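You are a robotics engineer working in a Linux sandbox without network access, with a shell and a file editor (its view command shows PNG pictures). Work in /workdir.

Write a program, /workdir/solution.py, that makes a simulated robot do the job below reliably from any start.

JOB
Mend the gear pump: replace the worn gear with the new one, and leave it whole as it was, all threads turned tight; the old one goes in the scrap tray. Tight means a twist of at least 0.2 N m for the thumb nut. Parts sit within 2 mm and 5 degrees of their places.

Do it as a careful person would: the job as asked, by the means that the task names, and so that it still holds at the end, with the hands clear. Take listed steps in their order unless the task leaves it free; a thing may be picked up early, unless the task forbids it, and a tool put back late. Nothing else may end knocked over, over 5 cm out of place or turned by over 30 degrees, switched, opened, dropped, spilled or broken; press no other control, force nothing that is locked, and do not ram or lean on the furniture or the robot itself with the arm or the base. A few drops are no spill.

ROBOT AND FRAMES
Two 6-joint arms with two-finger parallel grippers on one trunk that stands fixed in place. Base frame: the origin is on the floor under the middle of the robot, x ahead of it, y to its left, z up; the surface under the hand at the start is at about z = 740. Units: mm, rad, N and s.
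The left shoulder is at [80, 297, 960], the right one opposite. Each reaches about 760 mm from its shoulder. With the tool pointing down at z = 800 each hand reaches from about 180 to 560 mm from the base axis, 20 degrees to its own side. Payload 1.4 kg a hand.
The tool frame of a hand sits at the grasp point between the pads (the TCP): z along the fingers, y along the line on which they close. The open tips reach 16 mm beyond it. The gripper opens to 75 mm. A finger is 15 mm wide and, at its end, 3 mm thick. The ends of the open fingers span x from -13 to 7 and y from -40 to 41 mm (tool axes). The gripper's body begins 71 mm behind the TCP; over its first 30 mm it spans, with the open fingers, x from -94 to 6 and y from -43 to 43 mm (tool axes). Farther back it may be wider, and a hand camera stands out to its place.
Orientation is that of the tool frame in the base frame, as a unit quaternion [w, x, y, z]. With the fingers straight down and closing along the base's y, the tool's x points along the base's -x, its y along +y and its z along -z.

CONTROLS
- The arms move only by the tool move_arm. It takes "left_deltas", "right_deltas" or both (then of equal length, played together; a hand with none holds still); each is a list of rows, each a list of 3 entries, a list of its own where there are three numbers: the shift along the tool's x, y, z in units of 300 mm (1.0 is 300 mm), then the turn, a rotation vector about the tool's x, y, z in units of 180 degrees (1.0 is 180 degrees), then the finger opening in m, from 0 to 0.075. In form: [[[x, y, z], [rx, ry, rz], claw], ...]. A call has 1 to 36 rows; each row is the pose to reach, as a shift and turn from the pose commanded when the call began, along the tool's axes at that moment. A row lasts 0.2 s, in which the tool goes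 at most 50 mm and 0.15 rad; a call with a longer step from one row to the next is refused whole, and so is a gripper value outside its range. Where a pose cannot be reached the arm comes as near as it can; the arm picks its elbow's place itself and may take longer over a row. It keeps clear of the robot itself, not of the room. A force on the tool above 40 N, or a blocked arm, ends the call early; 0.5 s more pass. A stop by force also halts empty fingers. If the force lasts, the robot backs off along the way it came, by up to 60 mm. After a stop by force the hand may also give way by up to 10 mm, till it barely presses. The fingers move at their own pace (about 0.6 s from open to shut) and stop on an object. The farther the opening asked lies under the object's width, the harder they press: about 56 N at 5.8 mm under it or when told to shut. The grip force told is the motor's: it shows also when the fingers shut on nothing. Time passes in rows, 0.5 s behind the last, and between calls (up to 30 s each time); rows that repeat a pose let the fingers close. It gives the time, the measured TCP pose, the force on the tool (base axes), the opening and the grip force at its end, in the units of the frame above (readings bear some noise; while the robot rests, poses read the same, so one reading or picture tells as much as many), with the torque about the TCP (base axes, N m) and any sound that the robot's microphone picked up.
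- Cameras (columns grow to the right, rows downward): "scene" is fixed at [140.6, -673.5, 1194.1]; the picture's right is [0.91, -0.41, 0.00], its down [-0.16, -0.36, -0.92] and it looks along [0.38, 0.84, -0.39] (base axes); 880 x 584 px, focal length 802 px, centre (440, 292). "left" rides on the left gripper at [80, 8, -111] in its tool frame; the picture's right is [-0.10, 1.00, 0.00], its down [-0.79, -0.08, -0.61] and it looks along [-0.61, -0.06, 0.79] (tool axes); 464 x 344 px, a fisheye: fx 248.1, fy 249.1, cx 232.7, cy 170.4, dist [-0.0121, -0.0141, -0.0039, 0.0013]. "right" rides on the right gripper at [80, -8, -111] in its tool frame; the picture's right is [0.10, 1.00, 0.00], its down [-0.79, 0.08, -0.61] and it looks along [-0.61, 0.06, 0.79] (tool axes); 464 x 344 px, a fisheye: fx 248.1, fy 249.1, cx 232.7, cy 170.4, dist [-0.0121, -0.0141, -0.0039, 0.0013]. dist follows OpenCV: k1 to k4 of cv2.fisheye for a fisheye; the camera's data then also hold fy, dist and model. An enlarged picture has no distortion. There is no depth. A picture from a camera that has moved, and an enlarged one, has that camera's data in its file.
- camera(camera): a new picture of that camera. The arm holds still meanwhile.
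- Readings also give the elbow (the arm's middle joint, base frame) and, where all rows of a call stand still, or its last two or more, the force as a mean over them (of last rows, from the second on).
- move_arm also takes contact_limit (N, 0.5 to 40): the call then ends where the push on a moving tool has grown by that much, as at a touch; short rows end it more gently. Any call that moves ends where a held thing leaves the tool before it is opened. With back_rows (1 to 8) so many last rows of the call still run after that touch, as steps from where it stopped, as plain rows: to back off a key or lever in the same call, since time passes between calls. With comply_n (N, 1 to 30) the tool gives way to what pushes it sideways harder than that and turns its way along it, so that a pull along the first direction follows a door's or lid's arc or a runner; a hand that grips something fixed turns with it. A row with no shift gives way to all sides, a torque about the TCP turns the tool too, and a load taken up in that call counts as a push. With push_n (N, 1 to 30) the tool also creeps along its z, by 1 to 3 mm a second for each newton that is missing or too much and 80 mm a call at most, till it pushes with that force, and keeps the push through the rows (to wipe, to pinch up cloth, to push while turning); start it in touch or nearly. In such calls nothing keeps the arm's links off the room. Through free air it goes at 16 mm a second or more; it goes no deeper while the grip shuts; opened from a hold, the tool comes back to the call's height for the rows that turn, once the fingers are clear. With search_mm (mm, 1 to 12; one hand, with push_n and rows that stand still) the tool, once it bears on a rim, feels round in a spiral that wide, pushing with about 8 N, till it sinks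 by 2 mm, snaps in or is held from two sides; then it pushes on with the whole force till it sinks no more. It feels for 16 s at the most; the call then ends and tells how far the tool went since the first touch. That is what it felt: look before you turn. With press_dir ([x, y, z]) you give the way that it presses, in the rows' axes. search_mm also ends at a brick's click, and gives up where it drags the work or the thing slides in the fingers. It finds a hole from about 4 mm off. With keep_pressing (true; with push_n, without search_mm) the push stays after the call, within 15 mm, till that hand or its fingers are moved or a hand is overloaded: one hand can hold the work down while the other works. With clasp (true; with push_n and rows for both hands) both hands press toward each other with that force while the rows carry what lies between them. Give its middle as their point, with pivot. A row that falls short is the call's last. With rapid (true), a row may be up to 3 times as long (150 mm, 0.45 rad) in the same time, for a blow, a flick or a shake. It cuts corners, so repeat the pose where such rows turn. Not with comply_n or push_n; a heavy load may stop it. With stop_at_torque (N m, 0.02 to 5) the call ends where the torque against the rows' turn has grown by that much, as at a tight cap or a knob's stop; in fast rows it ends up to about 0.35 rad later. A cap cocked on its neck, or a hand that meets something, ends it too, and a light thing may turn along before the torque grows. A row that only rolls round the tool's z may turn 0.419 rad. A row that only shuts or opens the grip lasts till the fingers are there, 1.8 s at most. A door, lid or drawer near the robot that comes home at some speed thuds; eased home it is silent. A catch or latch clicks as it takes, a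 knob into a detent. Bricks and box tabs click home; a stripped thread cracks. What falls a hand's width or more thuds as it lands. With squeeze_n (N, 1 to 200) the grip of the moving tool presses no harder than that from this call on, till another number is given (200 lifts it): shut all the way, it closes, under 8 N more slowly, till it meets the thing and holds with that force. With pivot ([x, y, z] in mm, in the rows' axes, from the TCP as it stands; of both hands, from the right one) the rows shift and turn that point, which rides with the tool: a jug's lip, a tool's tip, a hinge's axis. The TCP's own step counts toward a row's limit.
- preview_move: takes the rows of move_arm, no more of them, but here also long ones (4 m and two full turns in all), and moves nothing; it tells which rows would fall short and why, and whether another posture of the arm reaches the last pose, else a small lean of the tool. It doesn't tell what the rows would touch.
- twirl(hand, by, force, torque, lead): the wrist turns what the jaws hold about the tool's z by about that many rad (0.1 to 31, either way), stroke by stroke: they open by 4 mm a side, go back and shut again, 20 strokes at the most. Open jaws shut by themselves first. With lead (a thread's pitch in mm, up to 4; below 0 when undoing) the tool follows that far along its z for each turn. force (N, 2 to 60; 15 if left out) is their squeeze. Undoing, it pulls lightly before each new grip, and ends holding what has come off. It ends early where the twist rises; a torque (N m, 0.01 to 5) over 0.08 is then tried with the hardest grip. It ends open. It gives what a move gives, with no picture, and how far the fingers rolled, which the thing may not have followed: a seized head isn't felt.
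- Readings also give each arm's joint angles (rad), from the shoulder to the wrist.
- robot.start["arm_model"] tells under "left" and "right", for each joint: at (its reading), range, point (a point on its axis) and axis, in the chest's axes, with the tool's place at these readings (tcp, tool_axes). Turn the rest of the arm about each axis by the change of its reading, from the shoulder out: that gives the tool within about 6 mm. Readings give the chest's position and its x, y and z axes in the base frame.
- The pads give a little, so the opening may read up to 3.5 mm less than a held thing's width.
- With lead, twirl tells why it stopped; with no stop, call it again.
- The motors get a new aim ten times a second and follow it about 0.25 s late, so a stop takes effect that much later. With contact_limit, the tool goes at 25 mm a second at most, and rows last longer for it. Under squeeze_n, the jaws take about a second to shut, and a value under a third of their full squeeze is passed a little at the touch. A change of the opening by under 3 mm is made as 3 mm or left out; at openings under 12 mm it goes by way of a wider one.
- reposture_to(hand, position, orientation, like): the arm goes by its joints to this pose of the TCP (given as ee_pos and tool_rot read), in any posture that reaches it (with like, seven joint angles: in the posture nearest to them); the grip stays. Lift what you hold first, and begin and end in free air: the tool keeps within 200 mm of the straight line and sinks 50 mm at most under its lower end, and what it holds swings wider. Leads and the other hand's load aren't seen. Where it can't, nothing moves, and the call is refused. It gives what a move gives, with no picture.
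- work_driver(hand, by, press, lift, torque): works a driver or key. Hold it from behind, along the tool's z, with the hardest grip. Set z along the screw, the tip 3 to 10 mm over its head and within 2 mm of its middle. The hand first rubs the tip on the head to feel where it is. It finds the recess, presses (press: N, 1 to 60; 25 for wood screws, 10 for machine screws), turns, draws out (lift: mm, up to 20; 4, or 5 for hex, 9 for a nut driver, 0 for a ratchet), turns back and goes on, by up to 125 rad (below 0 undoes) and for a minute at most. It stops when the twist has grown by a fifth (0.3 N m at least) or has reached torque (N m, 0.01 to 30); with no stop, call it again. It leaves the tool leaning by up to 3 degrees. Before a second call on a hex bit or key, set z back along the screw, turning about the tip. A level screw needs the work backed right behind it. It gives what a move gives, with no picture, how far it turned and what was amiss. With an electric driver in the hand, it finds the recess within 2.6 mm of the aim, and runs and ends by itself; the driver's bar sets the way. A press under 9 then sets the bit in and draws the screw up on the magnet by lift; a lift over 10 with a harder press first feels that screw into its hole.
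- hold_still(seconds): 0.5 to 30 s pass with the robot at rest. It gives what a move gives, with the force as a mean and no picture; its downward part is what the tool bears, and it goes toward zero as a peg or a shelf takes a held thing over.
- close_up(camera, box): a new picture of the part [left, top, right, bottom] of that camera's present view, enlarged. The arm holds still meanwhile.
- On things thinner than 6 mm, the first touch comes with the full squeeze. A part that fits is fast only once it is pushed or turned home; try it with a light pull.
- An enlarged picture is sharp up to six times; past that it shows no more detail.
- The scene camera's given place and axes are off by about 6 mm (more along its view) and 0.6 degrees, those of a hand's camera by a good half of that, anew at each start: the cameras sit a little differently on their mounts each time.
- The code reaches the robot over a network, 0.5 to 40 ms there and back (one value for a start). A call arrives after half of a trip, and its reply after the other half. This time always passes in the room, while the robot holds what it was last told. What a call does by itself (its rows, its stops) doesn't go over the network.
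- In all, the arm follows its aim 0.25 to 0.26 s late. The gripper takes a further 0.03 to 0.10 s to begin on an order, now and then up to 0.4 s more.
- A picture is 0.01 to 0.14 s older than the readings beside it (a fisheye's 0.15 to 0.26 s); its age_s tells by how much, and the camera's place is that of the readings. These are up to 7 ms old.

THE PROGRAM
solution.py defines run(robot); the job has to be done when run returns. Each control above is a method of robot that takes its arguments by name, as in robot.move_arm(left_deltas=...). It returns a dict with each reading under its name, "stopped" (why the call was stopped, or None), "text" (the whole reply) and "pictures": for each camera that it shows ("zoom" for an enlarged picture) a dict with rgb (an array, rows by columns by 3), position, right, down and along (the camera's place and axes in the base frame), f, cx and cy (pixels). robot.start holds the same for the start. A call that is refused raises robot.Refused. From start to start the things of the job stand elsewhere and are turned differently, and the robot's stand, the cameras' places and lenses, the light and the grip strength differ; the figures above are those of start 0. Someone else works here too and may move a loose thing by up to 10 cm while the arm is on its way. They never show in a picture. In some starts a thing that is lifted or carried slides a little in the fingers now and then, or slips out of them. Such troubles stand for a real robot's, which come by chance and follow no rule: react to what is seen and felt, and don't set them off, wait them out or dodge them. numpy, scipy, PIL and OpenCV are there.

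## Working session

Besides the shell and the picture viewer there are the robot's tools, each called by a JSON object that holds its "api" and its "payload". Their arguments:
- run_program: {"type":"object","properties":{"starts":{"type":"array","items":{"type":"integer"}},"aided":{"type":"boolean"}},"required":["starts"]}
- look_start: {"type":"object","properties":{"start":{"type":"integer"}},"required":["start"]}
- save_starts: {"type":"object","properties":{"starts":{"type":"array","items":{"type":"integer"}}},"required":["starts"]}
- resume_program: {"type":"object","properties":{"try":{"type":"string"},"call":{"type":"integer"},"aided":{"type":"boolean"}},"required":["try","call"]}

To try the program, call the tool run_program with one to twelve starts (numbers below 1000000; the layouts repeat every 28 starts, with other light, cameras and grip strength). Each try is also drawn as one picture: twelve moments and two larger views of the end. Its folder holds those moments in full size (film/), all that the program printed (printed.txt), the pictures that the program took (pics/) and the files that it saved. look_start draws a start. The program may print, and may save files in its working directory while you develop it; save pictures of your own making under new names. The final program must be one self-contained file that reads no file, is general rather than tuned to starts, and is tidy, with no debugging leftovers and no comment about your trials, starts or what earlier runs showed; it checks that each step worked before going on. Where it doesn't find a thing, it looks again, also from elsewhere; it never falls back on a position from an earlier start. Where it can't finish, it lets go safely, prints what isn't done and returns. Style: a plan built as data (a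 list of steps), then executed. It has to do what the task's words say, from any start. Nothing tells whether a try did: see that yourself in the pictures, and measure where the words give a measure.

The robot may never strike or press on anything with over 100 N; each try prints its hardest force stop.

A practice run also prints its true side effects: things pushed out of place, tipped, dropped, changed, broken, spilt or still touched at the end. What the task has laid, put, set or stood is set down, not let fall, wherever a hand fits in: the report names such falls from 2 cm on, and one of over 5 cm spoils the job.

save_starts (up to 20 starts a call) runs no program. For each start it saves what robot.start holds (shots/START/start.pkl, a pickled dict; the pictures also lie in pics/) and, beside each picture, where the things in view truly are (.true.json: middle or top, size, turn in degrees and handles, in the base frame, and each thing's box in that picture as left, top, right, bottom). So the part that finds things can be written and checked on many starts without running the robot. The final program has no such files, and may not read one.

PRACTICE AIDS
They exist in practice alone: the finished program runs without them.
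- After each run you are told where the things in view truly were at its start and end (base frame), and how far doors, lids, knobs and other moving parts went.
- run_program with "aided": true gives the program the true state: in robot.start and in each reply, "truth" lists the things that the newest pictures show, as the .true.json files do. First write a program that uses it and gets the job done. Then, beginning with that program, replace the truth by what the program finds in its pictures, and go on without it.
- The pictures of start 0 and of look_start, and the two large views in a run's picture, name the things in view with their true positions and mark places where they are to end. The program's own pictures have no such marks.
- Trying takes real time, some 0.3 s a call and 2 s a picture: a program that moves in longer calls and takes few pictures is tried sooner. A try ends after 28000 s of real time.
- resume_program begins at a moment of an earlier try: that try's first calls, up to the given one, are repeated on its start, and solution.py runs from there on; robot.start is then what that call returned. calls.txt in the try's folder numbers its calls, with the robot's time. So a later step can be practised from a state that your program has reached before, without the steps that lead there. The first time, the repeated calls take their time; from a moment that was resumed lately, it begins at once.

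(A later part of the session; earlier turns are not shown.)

View /tmp/m.png

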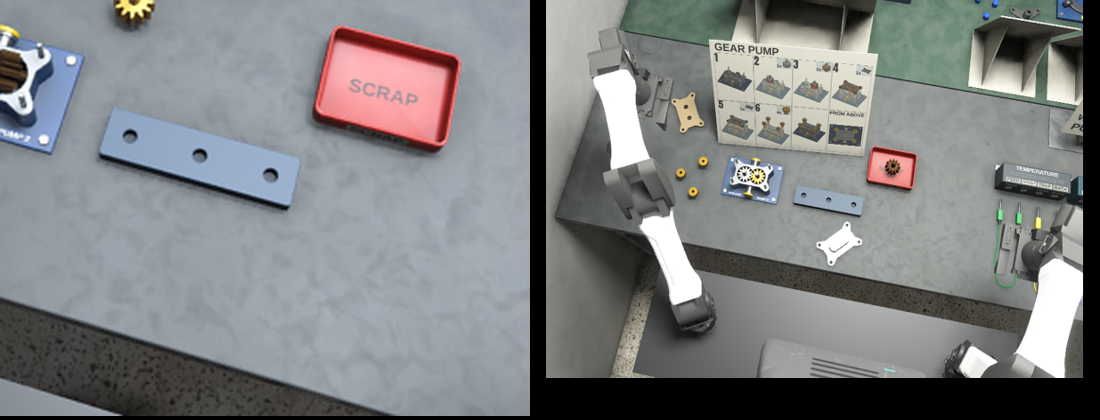

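```bash
cd /workdir/dev; ls; wc -l *.py; cat geo.py shapes.py
```

```text
arm.py
base.py
build.sh
cam.py
dbg.py
devrun.py
ed.py
env.py
geo.py
go.sh
job.py
log.py
mont.py
off.py
shapes.py
show.sh
stats.py
steps.py
things.py
vision.py
x.py
  272 arm.py
   24 base.py
   46 cam.py
   16 dbg.py
   16 devrun.py
    9 ed.py
   26 env.py
  173 geo.py
  388 job.py
   34 log.py
   10 mont.py
    8 off.py
  142 shapes.py
   20 stats.py
  401 steps.py
  145 things.py
  186 vision.py
    2 x.py
 1918 total
import copy
import functools
from collections import namedtuple

import cv2
import numpy as np
from scipy import ndimage
from scipy.spatial.transform import Rotation

UP = np.array([0.0, 0.0, 1.0])
TABLE = 740.0


def turn(vector):
    return Rotation.from_rotvec(vector).as_matrix()


def turn_vector(matrix):
    return Rotation.from_matrix(matrix).as_rotvec()


def pose(position=(0, 0, 0), axes=None):
    result = np.eye(4)
    result[:3, 3] = position
    if axes is not None:
        result[:3, :3] = axes
    return result


def upright(position, yaw=0.0):
    return pose(position, turn([0, 0, yaw]))


def inverse(frame):
    return pose(-frame[:3, :3].T @ frame[:3, 3], frame[:3, :3].T)


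def apply(frame, points):
    return np.asarray(points, float) @ frame[:3, :3].T + frame[:3, 3]


def shifted(frame, shift):
    return pose(frame[:3, 3] + shift, frame[:3, :3])


def raised(frame, rise):
    return shifted(frame, rise * UP)


def cross(a, b):
    return np.array([a[1] * b[2] - a[2] * b[1], a[2] * b[0] - a[0] * b[2], a[0] * b[1] - a[1] * b[0]])


def unit(vector):
    vector = np.asarray(vector, float)
    return vector / (np.linalg.norm(vector, axis=-1, keepdims=True) + 1e-12)


def yaw_of(frame):
    return np.arctan2(frame[1, 0] - frame[0, 1], frame[0, 0] + frame[1, 1])


def tilt_of(frame):
    return np.degrees(np.arccos(np.clip(frame[2, 2], -1, 1)))


def wrap(angle, period=2 * np.pi):
    return (angle + period / 2) % period - period / 2


# ---------------------------------------------------------------- shapes

def arc(x, y, radius, start=0, end=360):
    angles = np.radians(np.linspace(start, end, max(4, int(abs(end - start) / 10)), endpoint=end - start != 360))
    return np.c_[x + radius * np.cos(angles), y + radius * np.sin(angles)]


def mirrored(quarter):
    half = np.vstack([quarter, (quarter * [-1, 1])[::-1]])
    return np.vstack([half, -half])


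def rounded_box(half_x, half_y, radius):
    return mirrored(arc(half_x - radius, half_y - radius, radius, 0, 90))


class Shape:
    """A rigid thing: the edges that a picture shows of it, and the room that it fills."""

    def __init__(self, low, high, centre):
        self.box = np.array([low, high], float)
        self.low = self.box[0] - 1
        self.grid = np.zeros(np.ceil(np.array(high) - self.low + 2).astype(int)[::-1], np.uint8)
        self.centre = np.array(centre, float)
        self.radius = np.linalg.norm(np.maximum(np.array(high) - self.centre, self.centre - low))
        self.points, self.tangents, self.rods = np.zeros((0, 3)), np.zeros((0, 3)), []
        self.field = None

    def line(self, corners, spacing=2.0):
        corners = np.asarray(corners, float)
        steps = np.diff(corners, axis=0)
        run = np.r_[0, np.cumsum(np.linalg.norm(steps, axis=1))]
        count = max(2, int(run[-1] / spacing))
        at = (np.arange(count) + 0.5) * run[-1] / count
        self.points = np.vstack([self.points, np.stack([np.interp(at, run, c) for c in corners.T], 1)])
        self.tangents = np.vstack([self.tangents, unit(steps[np.searchsorted(run, at) - 1])])

    def ring(self, outline, z, spacing=2.0):
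        closed = np.vstack([outline, outline[:1]])
        self.line(np.c_[closed, np.full(len(closed), z)], spacing)

    def fill(self, outline, z0, z1, value=1):
        layer = np.zeros(self.grid.shape[1:], np.uint8)
        cv2.fillPoly(layer, [np.round((outline - self.low[:2]) * 16).astype(np.int32)], 1, shift=4)
        if value:
            layer = cv2.erode(layer, cv2.getStructuringElement(cv2.MORPH_CROSS, (3, 3)))
        margin = 0.9 if value else -0.9
        heights = self.low[2] + np.arange(len(self.grid))
        for k in np.flatnonzero((heights >= z0 + margin - 1) & (heights <= z1 - margin)):
            self.grid[k][layer > 0] = value

    def rod(self, x, y, radius, z0, z1):
        self.fill(arc(x, y, radius), z0, z1)
        self.rods.append((x, y, radius, z0, z1))

    def edges(self, eye):
        """Points and tangents of the edges, with the outlines of round parts as seen from eye."""
        points, tangents = [self.points], [self.tangents]
        for x, y, radius, z0, z1 in self.rods:
            heights = np.arange(z0 + 1, z1 - 0.5, 1.2)
            away = np.hypot(eye[0] - x, eye[1] - y)
            if away > 2 * radius:
                for side in (-1, 1):
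                    angle = np.arctan2(eye[1] - y, eye[0] - x) + side * np.arccos(radius / away)
                    points.append([[x + radius * np.cos(angle), y + radius * np.sin(angle), z] for z in heights])
                    tangents.append(np.tile(UP, (len(heights), 1)))
        return np.vstack(points), np.vstack(tangents)

    def distance(self, points):
        """About how far the points lie from the shape."""
        if self.field is None:
            self.field = ndimage.distance_transform_edt(self.grid == 0).astype(np.float32) - 1
        cell = np.clip(np.rint(points - self.low), 0, np.array(self.grid.shape[::-1]) - 1).astype(np.int32)
        return np.hypot(self.field[cell[:, 2], cell[:, 1], cell[:, 0]], np.linalg.norm(points - self.low - cell, axis=1))

    def contains(self, points):
        cell = np.rint(points - self.low).astype(np.int32)
        inside = np.all((cell >= 0) & (cell < self.grid.shape[::-1]), axis=-1)
        cell = cell[inside]
        inside[inside] = self.grid[cell[:, 2], cell[:, 1], cell[:, 0]] > 0
        return inside

    def hides(self, points, eye):
        """Which of the points (in this shape's frame) it hides from the eye."""
        way = unit(eye - points)
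        nearest = np.sum((self.centre - points) * way, 1)
        chord = self.radius ** 2 - np.sum((points + way * nearest[:, None] - self.centre) ** 2, 1)
        half = np.sqrt(np.maximum(chord, 0))
        near = (chord > 0) & (nearest + half > 1.5)
        hidden = np.zeros(len(points), bool)
        if near.any():
            first = np.maximum(nearest - half, 1.5)[near]
            depths = first[:, None] + np.arange(0, min(2 * self.radius, 130), 1.5)
            hidden[near] = self.contains(points[near, None] + depths[..., None] * way[near, None]).any(1)
        return hidden


STUDS = [(-27, -46), (27, -46), (27, 46), (-27, 46)]
BORES = [(0, -18), (0, 18)]
GEAR_SEAT, PLATE_SEAT, COVER_SEAT, NUT_SEAT = 11, 42, 50, 58
OUTLINE = mirrored(np.vstack([[[28.0, 28.5]], arc(27, 46, 9.5, -28, 118), [[10.3, 46.1]]]))
TOOTH = [(13.8, -2.1), (16, -2.35), (18, -1.95), (20.9, -0.6), (20.9, 0.6), (18, 1.95), (16, 2.35), (13.8, 2.1)]
TEETH = np.vstack([np.array(TOOTH) @ turn([0, 0, k * np.pi / 6])[:2, :2].T for k in range(12)])


def make_housing():
    shape = Shape((-55, -80, 0), (55, 80, 72), (0, 0, 30))
    base = rounded_box(54.7, 79.7, 2)
    shape.fill(base, 0, 6)
    shape.ring(base, 5.6, 3)
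    for x in (-44, 44):
        for y in (-69, 69):
            shape.ring(arc(x, y, 5.2), 8, 2)
    shape.fill(OUTLINE, 6, 42)
    shape.ring(OUTLINE, 41.7, 3)
    for x, y in STUDS:
        shape.rod(x, y, 3, 42, 69.5)
        shape.ring(arc(x, y, 2), 70, 1)
    for x, y in BORES:
        shape.fill(arc(x, y, 22), 22, 42, 0)
        pocket = arc(x, y, 22.1, -54.5, 234.5) if y > 0 else arc(x, y, 22.1, 125.5, 414.5)
        shape.line(np.c_[pocket, np.full(len(pocket), 41.9)], 2.5)
    for z in np.arange(10, 34):
        for side in (-1, 1):
            shape.fill(rounded_box(12, np.sqrt(13 ** 2 - (z - 21.5) ** 2), 1) + [40 * side, 0], z, z + 1.8)
    return shape


def make_plate():
    shape = Shape((-37, -56, 0), (37, 56, 8), (0, 0, 4))
    shape.fill(OUTLINE, 0, 8)
    shape.ring(OUTLINE, 7.7, 2.5)
    shape.ring(OUTLINE, 0.3, 3)
    for (x, y), radius in [(stud, 3.7) for stud in STUDS] + [(bore, 6.4) for bore in BORES]:
        shape.fill(arc(x, y, radius), 0, 8, 0)
        shape.ring(arc(x, y, radius), 7.8, 1.2)
    return shape


def make_cover():
    shape = Shape((-37, -56, 0), (37, 56, 22), (0, 0, 8))
    boss = rounded_box(12.6, 30.6, 12.6)
    shape.fill(OUTLINE, 0, 8)
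    shape.fill(boss, 8, 22)
    shape.ring(OUTLINE, 7.7, 2.5)
    shape.ring(OUTLINE, 0.3, 3)
    shape.ring(boss, 21.7, 2)
    shape.ring(rounded_box(13, 31, 13), 8.1, 2)
    for x, y in STUDS:
        shape.fill(arc(x, y, 3.7), 0, 8, 0)
        shape.ring(arc(x, y, 3.9), 7.8, 1.2)
    return shape


def make_nut():
    shape = Shape((-13, -13, 0), (13, 13, 24), (0, 0, 18))
    shape.rod(0, 0, 7.5, 0, 15)
    shape.rod(0, 0, 12.7, 15, 24)
    shape.ring(arc(0, 0, 12.5), 23.8, 1.5)
    shape.ring(arc(0, 0, 3.4), 24, 1.0)
    shape.ring(arc(0, 0, 12.7), 15.2, 1.5)
    shape.ring(arc(0, 0, 7.4), 0.3, 1.0)
    return shape


def make_gear():
    shape = Shape((-22, -22, 0), (22, 22, 55), (0, 0, 24))
    shape.fill(TEETH, 11, 31)
    shape.rod(0, 0, 6, 0, 11)
    shape.rod(0, 0, 6, 31, 54)
    for z in (11.1, 30.9):
        shape.ring(TEETH, z, 1.8)
    for z, radius in ((0.5, 5.6), (11, 6), (31, 6), (54.6, 5.6)):
        shape.ring(arc(0, 0, radius), z, 1.2)
    for x, y in arc(0, 0, 20.9)[::3]:
        shape.line([[x, y, 12], [x, y, 30]], 3)
    return shape


def make_tray():
    shape = Shape((-66, -51, 0), (66, 51, 28), (0, 0, 20))
    outer, inner = rounded_box(64.7, 49.7, 12), rounded_box(62.2, 47.2, 9.5)
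    shape.fill(outer, 0, 28)
    shape.fill(inner, 4, 28, 0)
    for outline, z in ((outer, 27.6), (inner, 27.6), (outer, 0.8)):
        shape.ring(outline, z, 3)
    return shape


def make_holder():
    shape = Shape((-96, -26, 0), (96, 26, 18), (0, 0, 12))
    outline = rounded_box(94.8, 24.8, 4)
    shape.fill(outline, 0, 18)
    for z in (0.4, 17.7):
        shape.ring(outline, z, 3)
    for x in (-70, 0, 70):
        shape.ring(arc(x, 0, 7), 18, 2)
    return shape


HOUSING, PLATE, COVER, NUT = make_housing(), make_plate(), make_cover(), make_nut()
GEAR, TRAY, HOLDER = make_gear(), make_tray(), make_holder()


def make_finger(side):
    """The room that a finger fills, in tool axes, with its pad on y = 0."""
    shape = Shape((-95, -27, -72), (9, 27, 18), (-15, 0, -20))
    for z in np.arange(-72, 17):
        back = np.interp(z, [-52, -28, -4, 7, 16], [-94, -40, -21.5, -13.5, -5.5])
        outer = np.interp(z, [-54, -31, -11.6, 16], [24, 15.8, 7.7, 3]) + 1.5
        shape.fill(np.array([[8.3, -1.5], [8.3, outer], [back, outer], [back, -1.5]]) * [1, side], z, z + 1.8)
    return shape


def make_open_tips():
    """The outline of the wide open fingers as the hand's own camera sees it."""
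    shape = Shape((-1, -1, 9), (1, 1, 11), (0, 0, 10))
    for side in (-1, 1):
        for corners, spacing in [([[6.5, 15.8, -31], [6.5, 7.7, -11.6], [6.5, 5.9, -1.3], [6.5, 2.95, 14.8]], 1.2),
                                 ([[6.5, 2.9, 15.1], [6.5, 2.3, 15.9], [6.5, 1.5, 15.9], [6.5, 0, 15]], 0.4),
                                 ([[6.5, 0, 15], [-4, 0, 15.1], [-12, 0, 7.1], [-20, 0, -4]], 1.5)]:
            shape.line((np.array(corners) + [0, 37.5, 0]) * [1, side, 1], spacing)
    return shape


FINGERS, OPEN_TIPS = {side: make_finger(side) for side in (-1, 1)}, make_open_tips()


def fingers(width):
    return [(FINGERS[side], pose([0, side * width / 2, 0])) for side in (-1, 1)]


def box_points(low, high, counts):
    return np.stack(np.meshgrid(*[np.linspace(*ends) for ends in zip(low, high, counts)]), -1).reshape(-1, 3)


@functools.lru_cache(64)
def hand_points(opening):
    """Points on the outside of the hand, in tool axes; those of its body and camera lie a little beyond it."""
    points = [box_points((-98, -52, -100), (12, 52, -50), (6, 6, 2)), box_points((55, -32, -140), (106, 32, -88), (3, 4, 3)),
              box_points((-88, -48, -220), (0, 48, -130), (3, 3, 3))]
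    for z, back, outer in ((16, -4, 3), (7, -12, 4.5), (-4, -20, 6.5), (-16, -29, 10), (-28, -38, 15), (-40, -64, 19), (-52, -90, 24)):
        finger = box_points((back, opening / 2, z), (6.5, opening / 2 + outer, z), (int(3 - back / 10), 2, 1))
        points += [finger, finger * [1, -1, 1]]
    return np.vstack(points)
```

```bash
cd /workdir/dev; cat vision.py arm.py things.py
```

```text
# ---------------------------------------------------------------- pictures

class View:
    """A picture with its camera's lens and its place in the room."""

    def __init__(self, picture, place):
        self.rgb, self.place = picture.get("rgb"), place
        self.focal = np.array([picture["f"], picture.get("fy", picture["f"])], float)
        self.middle = np.array([picture["cx"], picture["cy"]], float)
        self.dist = picture.get("dist")
        self.eye = place[:3, 3]
        self.tensors = {}

    def seen_from(self, place):
        """The same picture, with the camera's place given in another frame."""
        view = copy.copy(self)
        view.place, view.eye = place, place[:3, 3]
        return view

    def bend(self, angle):
        return 1 + sum(k * angle ** (2 * n + 2) for n, k in enumerate(self.dist))

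    def project(self, points):
        local = (np.asarray(points, float) - self.eye) @ self.place[:3, :3]
        if self.dist is None:
            return local[..., :2] / np.maximum(local[..., 2:], 1) * self.focal + self.middle
        off = np.linalg.norm(local[..., :2], axis=-1, keepdims=True) + 1e-9
        angle = np.minimum(np.arctan2(off, local[..., 2:]), 1.5)
        return local[..., :2] / off * angle * self.bend(angle) * self.focal + self.middle

    def rays(self, pixels):
        flat = (np.asarray(pixels, float) - self.middle) / self.focal
        if self.dist is None:
            local = np.concatenate([flat, np.ones_like(flat[..., :1])], -1)
        else:
            angle = off = np.linalg.norm(flat, axis=-1, keepdims=True) + 1e-9
            for _ in range(6):
                angle = off / self.bend(angle)
            local = np.concatenate([flat / off * np.sin(angle), np.cos(angle)], -1)
        return unit(local) @ self.place[:3, :3].T

    def at_height(self, pixels, z):
        rays = self.rays(pixels)
        return self.eye + rays * (z - self.eye[2]) / np.minimum(rays[..., 2:], -1e-3)

    def shows(self, pixels, margin=3):
        height, width = self.rgb.shape[:2]
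        return np.all((pixels > margin) & (pixels < [width - 1 - margin, height - 1 - margin]), -1)

    def scale(self, point):
        """Pixels to the millimetre at a point."""
        return self.focal[0] / np.linalg.norm(point - self.eye)

    def tensor(self, blur):
        if blur not in self.tensors:
            smooth = cv2.GaussianBlur(np.sqrt(self.rgb.astype(np.float32) + 12) * 24, (0, 0), blur)
            smooth += 0.7 * (smooth - smooth.mean(2, keepdims=True))
            gx, gy = (cv2.Sobel(smooth, cv2.CV_32F, *order, ksize=3) * (blur / 8) for order in ((1, 0), (0, 1)))
            self.tensors[blur] = np.dstack([(gx * gx - gy * gy).mean(2), (2 * gx * gy).mean(2)])
        return self.tensors[blur]

    def edge_strength(self, pixels, normals, blur):
        """How sharply the colour changes along the normals, and only along them."""
        values = sample(self.tensor(blur), pixels)
        nx, ny = normals[..., 0], normals[..., 1]
        return np.sqrt(np.maximum(values[..., 0] * (nx * nx - ny * ny) + values[..., 1] * 2 * nx * ny, 0))


def sample(image, pixels):
    grid = (np.asarray(pixels) - 0.5).astype(np.float32).reshape(-1, pixels.shape[-2], 2)
    values = cv2.remap(image, grid, None, cv2.INTER_LINEAR)
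    return values.reshape(pixels.shape[:-1] + image.shape[2:])


def visible_edges(view, parts, frame, blockers):
    """The edge points of parts (pairs of shape and pose within frame) that the view can see, in that frame."""
    eye = apply(inverse(frame), view.eye)
    points, tangents = [], []
    for shape, place in parts:
        own, along = shape.edges(apply(inverse(place), eye))
        points.append(apply(place, own))
        tangents.append(along @ place[:3, :3].T)
    points, tangents = np.vstack(points), np.vstack(tangents)
    world = apply(frame, points)
    seen = view.shows(view.project(world))
    for shape, place in [(shape, frame @ place) for shape, place in parts] + list(blockers):
        back = inverse(place)
        seen[seen] = ~shape.hides(apply(back, world[seen]), apply(back, view.eye))
    return points[seen], tangents[seen]


def image_edges(view, frame, points, tangents):
    pixels = view.project(apply(frame, points))
    along = unit(view.project(apply(frame, points + 0.2 * tangents)) - pixels)
    return pixels, along[..., ::-1] * [1, -1]


def nudged(frame, change, centre):
    """The frame shifted by change[:3] and turned by change[3:] about its point centre (room axes)."""
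    axes = turn(change[3:]) @ frame[:3, :3]
    return pose(apply(frame, centre) + change[:3] - axes @ centre, axes)


def edge_candidates(view, pixels, normals, reach, blur, keep=5):
    offsets = np.arange(-np.ceil(reach) - 1, np.ceil(reach) + 1.5)
    strength = view.edge_strength(pixels[:, None] + offsets[:, None] * normals[:, None], normals[:, None], blur)
    before, here, after = strength[:, :-2], strength[:, 1:-1], strength[:, 2:]
    peak = (here > before) & (here >= after)
    weight = np.where(peak, here ** 2 / (here ** 2 + 3.0 ** 2) * np.minimum(1, 0.6 + here / 40), 0)
    where = offsets[1:-1] + np.where(peak, 0.5 * (after - before) / (2 * here - before - after + 1e-6), 0)
    best = np.argsort(-weight, 1)[:, :keep]
    return np.take_along_axis(where, best, 1), np.take_along_axis(weight, best, 1)


class Fit:
    def __init__(self, frame, score=0.0, count=0, centre=None, information=None):
        self.frame, self.score, self.count, self.centre, self.information = frame, score, count, centre, information


def align(views, parts, frame, prior, spread, blockers=(), widths=(2.5, 1.2, 0.6, 0.35)):
    """Moves frame till the parts' edges lie on the edges in the views.

    prior is the expected frame and spread its doubt (three shifts in mm, three turns in degrees).
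    The score tells which share of the visible edge points found an edge.
    """
    centre = np.mean([apply(place, shape.centre) for shape, place in parts], 0)
    stiffness = np.diag(1 / np.r_[spread[:3], np.radians(spread[3:])] ** 2)
    fit = Fit(frame)
    for stage, width in enumerate(widths):
        if stage % 2 == 0:
            edges = [visible_edges(view, parts, frame, blockers) for view in views]
        slopes, places, weights, blurs = [], [], [], []
        for view, (points, tangents) in zip(views, edges):
            if len(points) < 5:
                continue
            scale = view.scale(apply(frame, centre))
            pixels, normals = image_edges(view, frame, points, tangents)
            moved = [view.project(apply(nudged(frame, step, centre), points)) for step in np.eye(6) * 1e-3]
            slopes.append(np.sum((np.array(moved) - pixels) * normals, 2).T * 1e3 / scale)
            blur = 1.0 if scale < 4 else 1.6
            where, weight = edge_candidates(view, pixels, normals, max(3 * width * scale, 4), blur)
            places.append(where / scale)
            weights.append(weight)
            blurs.append(np.full((len(points), 1), 0.5 / scale))
        if not slopes:
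            return Fit(frame)
        slopes, places, weights, blurs = (np.vstack(item) for item in (slopes, places, weights, blurs))
        drift = np.r_[apply(frame, centre) - apply(prior, centre), turn_vector(frame[:3, :3] @ prior[:3, :3].T)]
        change = np.zeros(6)
        for sigma in width * np.array([1, 1, 0.9, 0.8, 0.7, 0.7]):
            variance = sigma ** 2 + blurs ** 2
            match = weights * np.exp(-(places - (slopes @ change)[:, None]) ** 2 / (2 * variance))
            share = match / (match.sum(1, keepdims=True) + 0.15) / (variance * 6)
            information = slopes.T @ (slopes * share.sum(1, keepdims=True))
            change = np.linalg.solve(information + stiffness, slopes.T @ (share * places).sum(1) - stiffness @ drift)
        frame = nudged(frame, change, centre)
        near = np.exp(-(places - (slopes @ change)[:, None]) ** 2 / (2 * (0.4 ** 2 + blurs ** 2)))
        fit = Fit(frame, float((weights * near).max(1).mean()), len(slopes), centre, information)
    return fit


def best_shifts(view, parts, frame, reach, blockers=(), step=1.5, keep=3):
    """The level shifts of frame, within reach, at which its edges best meet the view's: (score, frame) pairs."""
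    points, tangents = visible_edges(view, parts, frame, blockers)
    if len(points) < 10:
        return []
    pick = np.linspace(0, len(points) - 1, min(len(points), 160)).astype(int)
    _, normals = image_edges(view, frame, points[pick], tangents[pick])
    world = apply(frame, points[pick])
    line = np.arange(-np.ceil(reach / step), np.ceil(reach / step) + 1) * step
    shifts = np.stack(np.meshgrid(line, line, [0.0]), -1).reshape(-1, 3)
    blur = float(np.clip(np.round(0.6 * step * view.scale(world.mean(0))), 1, 6))
    strength = view.edge_strength(view.project(world + shifts[:, None]), normals, blur)
    scores = (strength / (strength + 4)).mean(1).reshape(len(line), -1).astype(np.float32)
    peaks = np.flatnonzero(scores >= cv2.dilate(scores, np.ones((5, 5), np.uint8)))
    return [(scores.flat[k], shifted(frame, shifts[k])) for k in peaks[np.argsort(-scores.flat[peaks])][:keep]]


def search(views, parts, guesses, reach, spread, blockers=(), step=1.5, tries=4, widths=(2.5, 1.2, 0.6, 0.35)):
    """The best fit near any of the guessed frames."""
    starts = [item for guess in guesses for item in best_shifts(views[0], parts, guess, reach, blockers, step)]
    starts.sort(key=lambda item: -item[0])
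    fits = [align(views, parts, frame, frame, spread, blockers, widths) for _, frame in starts[:tries]]
    return max(fits, key=lambda fit: fit.score, default=Fit(guesses[0]))


# ---------------------------------------------------------------- arms

class Trouble(Exception):
    """Something did not go as planned."""


def tool_pose(point, yaw, pitch=0.0, depth=0.0):
    """The tool pointing down at a point, depth beyond its TCP, with the wrist tipped by pitch to its camera's side."""
    axes = turn([0, 0, yaw]) @ turn([0, -pitch, 0]) @ np.diag([-1.0, 1.0, -1.0])
    return pose(point - depth * axes[:, 2], axes)


def difference(to, since):
    return np.r_[to[:3, 3] - since[:3, 3], turn_vector(to[:3, :3] @ since[:3, :3].T)]


def displaced(frame, change):
    return pose(frame[:3, 3] + change[:3], turn(change[3:]) @ frame[:3, :3])


def nearest_on(way, frame):
    """The pose on a way of poses that is nearest to frame."""
    weights, poses = np.array([1, 1, 1, 60, 60, 60]) ** 2, []
    for start, end in zip(way, way[1:]):
        step = difference(end, start)
        share = (difference(frame, start) * weights) @ step / ((step * weights) @ step + 1e-9)
        poses.append(displaced(start, np.clip(share, 0, 1) * step))
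    return min(poses, key=lambda item: difference(frame, item) ** 2 @ weights)


class Arm:
    """One arm. Its motors' readings are off from the true pose; sights of a landmark correct them.

    The error has lasting offsets and a passing play, each of the six joints and of the place, and
    three entries for the landmark's own place and yaw. The joints are springs: the command leads the
    goal by as much as the effort (a force at the held thing) asks for, and by a trim against friction.
    """

    OFFSETS = np.r_[np.radians([0.7, 1.0, 1.2, 2.5, 2.0, 4.0]), 4.0, 4.0, 5.0]
    PLAY = np.r_[np.radians([0.15, 0.1, 0.15, 0.4, 0.3, 0.3]), 0.5, 0.5, 0.5]
    STIFFNESS = np.array([80, 80, 80, 40, 10, 10]) * 1e3

    def __init__(self, robot, side):
        self.robot, self.side = robot, side
        self.sign = 1 if side == "left" else -1
        self.base = np.array([60.0, 300.0 * self.sign, robot.start["chest position"][2]])
        right, along = unit([-0.098 * self.sign, 0.9952, 0]), unit([-0.6093, -0.06 * self.sign, 0.7907])
        self.mount = pose([80.5, 8 * self.sign, -110.5], np.c_[right, np.cross(along, right), along])
        self.lens = robot.start["pictures"][side]
        self.take_readings(robot.start)
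        self.command = self.goal = self.read
        self.opening = min(self.width, 75.0)
        self.trim, self.effort, self.lever = np.zeros(6), np.zeros(3), np.zeros(3)
        self.held = self.held_width = self.hold = self.landmark = None
        self.parked = self.hold_seen = False
        self.error = np.zeros(21)
        self.doubt = np.diag(np.r_[self.OFFSETS, self.PLAY, 0, 0, 0] ** 2)
        self.last_sight = self.read
        self.learn(self.sensitivity(self.read, self.read[:3, 3]), np.zeros(6), np.diag([6.0, 6, 6, 9, 9, 9]) ** 2)

    def take_readings(self, reply):
        w, *xyz = reply[self.side + "_tool_rot"]
        self.read = pose(reply[self.side + "_ee_pos"], Rotation.from_quat([*xyz, w]).as_matrix())
        self.force = np.array(reply[self.side + "_force"], float)
        self.torque = np.array(reply[self.side + "_torque"], float)
        self.width = float(reply[self.side + "_gripper_width"])

    def links(self, read):
        """Axes and points of the joints at a pose, and how far (mm) that pose lies within the arm's limits."""
        x, _, z = read[:3, :3].T
        wrist = read[:3, 3] - 44 * x - 166.4 * z
        out = unit((wrist - self.base) * [1, 1, 0])
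        across = cross(UP, out)
        swing = unit(cross(z, across))
        pitch = wrist - 74 * cross(across, swing)
        shoulder = self.base + 20 * out
        span = np.linalg.norm(pitch - shoulder)
        slope = np.arctan2((pitch - shoulder) @ UP, (pitch - shoulder) @ out)
        slope += np.arccos(np.clip((264 ** 2 + span ** 2 - 252.3 ** 2) / (2 * 264 * span), -1, 1))
        elbow = shoulder + 264 * (np.cos(slope) * out + np.sin(slope) * UP)
        bend = np.arctan2(cross(pitch - elbow, wrist - pitch) @ across, (pitch - elbow) @ (wrist - pitch)) - 0.24
        roll = np.arctan2(cross(x, -swing) @ z, -x @ swing)
        slack = min(516.3 - span, span - 150, (1.536 - abs(bend)) * 150, (2.059 - abs(roll)) * 100)
        axes, points = [UP, across, across, across, swing, z], [self.base, shoulder, elbow, pitch, wrist, wrist]
        return np.array(axes), np.array(points), slack

    def sensitivity(self, read, point):
        axes, points, _ = self.links(read)
        slopes = np.hstack([np.vstack([np.cross(axes, point - points).T, axes.T]), np.eye(6, 3)])
        return np.hstack([slopes, slopes, np.zeros((6, 3))])

    def true_for(self, read):
        return displaced(read, self.sensitivity(read, read[:3, 3]) @ self.error)

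    def read_for(self, true):
        read = true
        for _ in range(3):
            read = displaced(true, -self.sensitivity(read, read[:3, 3]) @ self.error)
        return read

    @property
    def tool(self):
        return self.true_for(self.read)

    @property
    def aim(self):
        return self.true_for(self.goal)

    def slack(self, true):
        return self.links(self.read_for(true))[2]

    def bearing(self, point):
        return np.arctan2(point[1] - self.base[1], point[0] - self.base[0])

    def heading(self, frame):
        """The hand's yaw, counted within the range of its wrist."""
< truncated lines 305-321 >
... slopes @ self.doubt
        self.last_sight = self.read

    def set_landmark(self, frame):
        self.landmark = upright([*frame[:2, 3], TABLE], yaw_of(frame))
        self.doubt[18:, :] = self.doubt[:, 18:] = 0
        self.doubt[18:, 18:] = np.diag([40.0, 40.0, 0.3]) ** 2

    def anchor(self, fit):
        """Corrects the arm, and the landmark's place, from a fit of the landmark."""
        point = apply(fit.frame, fit.centre)
        miss = np.r_[apply(self.landmark, fit.centre) - point, difference(self.landmark, fit.frame)[3:]]
        noise = np.linalg.inv(fit.information + np.eye(6) * 1e-3) + np.diag(np.r_[0.1, 0.1, 0.15, [0.002] * 3] ** 2)
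        slopes = self.sensitivity(self.read, point)
        slopes[[0, 1, 5], [18, 19, 20]] = -1
        self.learn(slopes, miss, noise)
        x, y, yaw = self.error[18:]
        self.landmark = nudged(self.landmark, np.array([x, y, 0, 0, 0, yaw]), fit.centre)
        self.error[18:] = 0

    def command_for(self, goal):
        slopes = self.sensitivity(goal, goal[:3, 3])[:, :6]
        wrench = np.r_[self.effort, cross(goal[:3, :3] @ self.lever, self.effort)]
        return displaced(goal, self.trim + slopes @ (slopes.T @ wrench / self.STIFFNESS))

    def send(self, commands, opening=None, **options):
        """Plays poses of the motors, one a row; returns why they were cut short, if they were."""
        self.opening = self.opening if opening is None else float(np.clip(opening, 0, 75))
        poses = [self.command]
        for command in commands:
            start, step = poses[-1], difference(command, poses[-1])
            count = int(max(np.linalg.norm(step[:3]) / 48, np.linalg.norm(step[3:]) / 0.148)) + 1
            poses += [displaced(start, step * (k + 1) / count) for k in range(count)]
        for first in range(1, len(poses), 36):
            way = poses[first - 1:first + 36]
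            steps = [inverse(way[0]) @ command for command in way[1:]]
            rows = [[list(step[:3, 3] / 300), list(turn_vector(step[:3, :3]) / np.pi), self.opening / 1000] for step in steps]
            reply = self.robot.move_arm(**{self.side + "_deltas": rows}, **options)
            self.take_readings(reply)
            self.command = way[-1]
            if reply["stopped"] or "approached as far as" in reply["text"] or "ound" in reply["text"]: log('   STOP', self.side, short(reply)[:400])  #DEV
            if reply["stopped"] or ("approached as far as" in reply["text"] and self.links(way[-1])[2] < 0):
                reset = "the commanded pose is now the measured one" in reply["text"]
                self.command, self.goal = self.read if reset else nearest_on(way, self.command_for(self.read)), self.read
                if reply["stopped"] and "torque grew" not in reply["stopped"]:
                    self.pause(1)
                    raise Trouble(f"the {self.side} arm {reply['stopped']}")
                self.check_hold()
                return reply["stopped"] or "out of reach"
        self.check_hold()
        return None

    def check_hold(self):
        if self.held and self.width < self.held_width - 5:
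            thing, self.held = self.held, None
            log('   SLIP', thing.name, 'at', (self.tool @ self.hold)[:3, 3], 'since', round(_R[0].t - getattr(self, 't0', 0), 1), 'from', thing.frame[:3, 3], 'call', _R[0].n)  #DEV
            thing.frame, thing.lost = self.tool @ self.hold, True
            self.relax()
            raise Trouble(f"the {thing.name} slipped out of the fingers")

    def way(self, start, end, pace=30, depth=0, swing=0.14):
        """True poses, a row apart, that take the point at depth along a straight line."""
        points = [apply(frame, [0, 0, depth]) for frame in (start, end)]
        yaws = [self.heading(frame) for frame in (start, end)]
        tips = [turn([0, 0, -yaw]) @ frame[:3, :3] for yaw, frame in zip(yaws, (start, end))]
        tipping = turn_vector(tips[1] @ tips[0].T)
        angle = np.hypot(yaws[1] - yaws[0], np.linalg.norm(tipping))
        count = int(np.ceil(max(np.linalg.norm(points[1] - points[0]) / pace, angle / swing, 1e-3)))
        poses = []
        for share in np.arange(1, count + 1) / count:
            axes = turn([0, 0, yaws[0] + share * (yaws[1] - yaws[0])]) @ turn(share * tipping) @ tips[0]
            poses.append(pose(points[0] + share * (points[1] - points[0]) - depth * axes[:, 2], axes))
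        return poses

    def move(self, *targets, opening=None, pace=30, depth=0, swing=0.14, **options):
        poses = [self.aim]
        for target in targets:
            poses += self.way(poses[-1], target, pace, depth, swing)
        commands = [self.command_for(self.read_for(frame)) for frame in poses[1:]]
        self.goal = self.read_for(poses[-1])
        return self.send(commands + commands[-1:], opening, **options)

    def settle(self, *targets, within=1.5, height=2.0, tries=5, **options):
        """Moves through free air and works off what sag and friction leave of the way."""
        stopped = self.move(*targets, **options)
        for count in range(tries + 1):
            miss = difference(self.goal, self.read)
            near = max(np.linalg.norm(miss[:2]), np.linalg.norm(miss[3:]) * 50) < within and abs(miss[2]) < height
            if stopped or near or count == tries:
                break
            self.trim = self.trim + 0.7 * miss / max(1, np.linalg.norm(miss[:3]) / 25, np.linalg.norm(miss[3:]) / 0.1)
            stopped = self.send([self.command_for(self.goal)])
        log('    settle', count, near, dd(miss), 'trim', dd(self.trim))  #DEV
        return stopped

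    def exert(self, *efforts):
        """Changes the force that the hand exerts, a row for each value, without changing its goal."""
        commands = []
        for self.effort in np.array(efforts, float):
            commands.append(self.command_for(self.goal))
        return self.send(commands)

    def relax(self):
        """Takes the place where the hand has got to for its goal, so that it doesn't jump when it lets go."""
        self.goal = self.read
        self.exert(np.zeros(3))

    def pause(self, seconds=0.5):
        self.take_readings(self.robot.hold_still(seconds=seconds))
        self.check_hold()

    def grip(self, opening):
        return self.send([self.command_for(self.goal)], opening)

    def wide_view(self):
        return View(self.robot.camera(camera=self.side)["pictures"][self.side], self.tool @ self.mount)

    def close_view(self, points, margin):
        """An enlarged picture of some points in the room, with a margin (mm) about them."""
        place = self.tool @ self.mount
        lens = View(self.lens, place)
        pixels, border = lens.project(points), margin * lens.scale(points.mean(0))
        size = np.array(lens.rgb.shape[1::-1])
        low = np.clip(pixels.min(0) - border, 0, size - 40)
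        high = np.clip(pixels.max(0) + border, low + 40, size)
        return View(self.robot.close_up(camera=self.side, box=[*map(int, low), *map(int, high)])["pictures"]["zoom"], place)

    def fingers(self):
        return [(shape, self.tool @ place) for shape, place in fingers(self.width)]

    def calibrate(self):
        """Finds how the camera sits on its mount from the open fingertips; returns how well they were seen."""
        view = self.close_view(apply(self.tool, OPEN_TIPS.points), 10)
        fit = search([view.seen_from(self.mount)], [(OPEN_TIPS, pose())], [pose()], 16, [6, 6, 6, 0.2, 0.2, 0.2], step=1)
        if fit.score > 0.6:
            self.mount = inverse(fit.frame) @ self.mount
        log('calibrate', self.side, round(fit.score, 2), self.mount[:3, 3])  #DEV
        return fit.score > 0.6


# ---------------------------------------------------------------- things

# tint: hue against the table's (redness, blueness), found at the height of the shape's centre; weight in N;
# period: the turn after which it looks the same; rests: the tilts (degrees) in which it can lie;
# grips: (largest tilt, height on its axis, width, reach of the tips below that); entry: how far it slides into its seat.
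Kind = namedtuple("Kind", "shape tint period rests weight grips entry", defaults=[(0,), 0, (), 0])
BLUE, RED, BRASS, BROWN, BEIGE, GREY = (-0.08, 0.12), (0.3, -0.02), (0.07, -0.22), (0.15, -0.15), (0.05, -0.11), None
KINDS = {
    "pump": Kind(HOUSING, BLUE, np.pi),
    "gear holder": Kind(HOLDER, BLUE, np.pi),
    "scrap tray": Kind(TRAY, RED, np.pi),
    "cover": Kind(COVER, GREY, np.pi, (0,), 5.0, [(180, 18.5, 26, 8.5)], 20),
    "wear plate": Kind(PLATE, BEIGE, np.pi, (0,), 1.0, [(180, 5.5, 56, 3.5)], 28),
    "thumb nut": Kind(NUT, BRASS, 0, (0, 71, 90, 180), 0.6, [(135, 19.5, 25, 8), (180, 7, 15, 5)], 12),
    "new gear": Kind(GEAR, BRASS, np.pi / 6, (0, 38, 90, 123), 2.3, [(60, 46, 12, 11), (180, 21, 41, 10)], 20),
}
KINDS["worn gear"] = KINDS["new gear"]._replace(tint=BROWN)
KINDS["sound gear"] = KINDS["new gear"]._replace(tint=GREY)


class Thing:
    """frame is where it was last seen; seat is its pose in the pump for as long as it sits there."""

    def __init__(self, name, seat=None):
        self.name, self.kind, self.seat = name, KINDS[name], seat
        self.shape, self.round = self.kind.shape, self.kind.period < 1
        self.parts = [(self.shape, pose())]
        self.frame, self.lost = None, seat is None

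    def resting(self, axes, point):
        """Its frame when it rests with these axes on a level top, with its centre over point."""
        centre, lowest = axes @ self.shape.centre, (self.shape.points @ axes[2]).min()
        return pose(np.asarray(point) - [centre[0], centre[1], lowest if axes[2, 2] < 0.99 else 0], axes)

    def poses(self, point):
        """All the ways in which it may rest at a point, in coarse steps."""
        for tilt in np.radians(self.kind.rests):
            yaws = np.radians(range(0, 360, 15)) if np.sin(tilt) > 0.1 else [0]
            for yaw in yaws:
                for phase in np.arange(0, self.kind.period or 0.1, np.radians(15 if yaw or tilt else 7.5)):
                    yield self.resting(turn([0, 0, yaw]) @ turn([0, tilt, 0]) @ turn([0, 0, phase]), point)

    def cloud(self, frame):
        return apply(frame, np.vstack([apply(place, shape.points[::3]) for shape, place in self.parts]))

    def grip(self):
        return next(grip[1:] for grip in self.kind.grips if tilt_of(self.frame) <= grip[0])

    def grasp(self, yaw, pitch, rise=0.0):
        """The tool's pose for taking it, with the yaw nearest to the given one at which the fingers fit it."""
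        height, _, below = self.grip()
        depth = 16 - (below - max(6.5 * np.sin(pitch), -4 * np.sin(pitch))) / np.cos(pitch)
        if not self.round:
            yaw += wrap(yaw_of(self.frame) + np.pi / 2 - yaw, np.pi)
        elif 15 < tilt_of(self.frame) < 165:
            yaw += wrap(np.arctan2(self.frame[1, 2], self.frame[0, 2]) - yaw, np.pi)
        return tool_pose(apply(self.frame, [0, 0, height]) + rise * UP, yaw, pitch, depth)


class Spot:
    """A place on a level top, where a thing is to rest at a tilt (degrees), turned in any way."""

    period, hover = 0, 30

    def __init__(self, point, tilt=0):
        self.point, self.tilt = np.array(point, float), tilt

    def frame_for(self, thing, frame):
        hinge = unit(cross(UP, frame[:3, 2]))
        return thing.resting(turn(hinge * np.radians(self.tilt - tilt_of(frame))) @ frame[:3, :3], self.point)


class Seat:
    """A part's pose in the pump; it also fits there when turned by a multiple of period."""

    def __init__(self, pump, local, period):
        self.pump, self.local, self.period = pump, local, period
        self.hover = 80 - local[2, 3]

    @property
    def point(self):
        return apply(self.pump.frame, self.local[:3, 3])

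    def frame_for(self, thing, frame):
        off = wrap(yaw_of(self.pump.frame @ self.local) - yaw_of(frame), self.period) if self.period else 0
        return upright(self.point, yaw_of(frame) + off)


# ---------------------------------------------------------------- the table from above

CELL = 4.0
CELLS = np.stack(np.meshgrid(np.arange(160, 740, CELL), np.arange(-420, 600, CELL), [TABLE], indexing="ij"), -1)[:, :, 0]


def tints(view, hidden):
    """For each pixel: redness, blueness and lightness against the table's colour, and whether no hidden cloud covers it."""
    free = np.ones(view.rgb.shape[:2], np.uint8)
    for cloud in hidden:
        cv2.fillConvexPoly(free, cv2.convexHull(np.rint(view.project(cloud)).astype(np.int32)), 0)
    free = cv2.erode(free, np.ones((7, 7), np.uint8)).astype(np.float32)
    colour = np.log(cv2.GaussianBlur(view.rgb.astype(np.float32), (0, 0), 0.8) + 8)
    pixels = view.project(CELLS[8:-40:3, ::3])
    colour -= np.median(sample(colour, pixels)[sample(free, pixels) > 0.9], 0)
    return np.dstack([colour[..., 0] - colour[..., 1], colour[..., 2] - colour[..., 1], colour.mean(2), free])


def from_above(view, image, height):
    return sample(image, view.project(CELLS + height * UP))


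def looks_bare(tint):
    return (np.hypot(tint[..., 0], tint[..., 1]) < 0.05) & (tint[..., 2] > -0.4) & (tint[..., 2] < 0.25)


def likely_places(view, tint, kind, keep=3):
    """Where on the table a thing of this kind may lie, going by its colour and size: the best points first."""
    if kind.tint is GREY:
        match = np.clip(np.abs(tint[..., 2] - cv2.blur(tint[..., 2], (61, 61))) / 0.15, 0, 1)
    else:
        along = tint[..., :2] @ unit(kind.tint)
        match = np.clip(along / np.linalg.norm(kind.tint), 0, 1) * (along > 0.85 * np.hypot(tint[..., 0], tint[..., 1]))
    match = from_above(view, (match * tint[..., 3]).astype(np.float32), min(kind.shape.centre[2], 22))
    half = kind.shape.box[1, :2] - 3
    steps = np.arange(-np.ceil(half.max() / CELL) - 6, np.ceil(half.max() / CELL) + 7) * CELL
    offsets = np.stack(np.meshgrid(steps, steps, indexing="ij"), -1)
    yaws = np.radians(np.arange(-90, 90, 10)) if kind.period > 1 else [0.0]
    scores = []
    for yaw in yaws:
        beyond = (np.abs(offsets @ turn([0, 0, yaw])[:2, :2]) - half).max(-1)
        inside, around = beyond < 0, (beyond > 6) & (beyond < 20)
        scores.append(cv2.filter2D(match, -1, inside / inside.sum() - around / around.sum(), borderType=cv2.BORDER_CONSTANT))
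    best = np.max(scores, 0)
    peaks = np.argwhere((best >= cv2.dilate(best, np.ones((11, 11), np.uint8))) & (best > 0.15))
    peaks = sorted(map(tuple, peaks), key=lambda cell: -best[cell])[:keep]
    return [CELLS[cell] for cell in peaks]


def hand_clouds(tool, opening):
    """The hand as three convex clouds of points: its body and its fingers."""
    points = hand_points(opening)
    fingers = points[(points[:, 2] > -53) & (np.abs(points[:, 1]) < opening / 2 + 25)]
    body = box_points((-98, -54, -100), (8, 54, -64), (4, 6, 2))
    return [apply(tool, cloud) for cloud in (body, fingers[fingers[:, 1] >= 0], fingers[fingers[:, 1] <= 0])]
```

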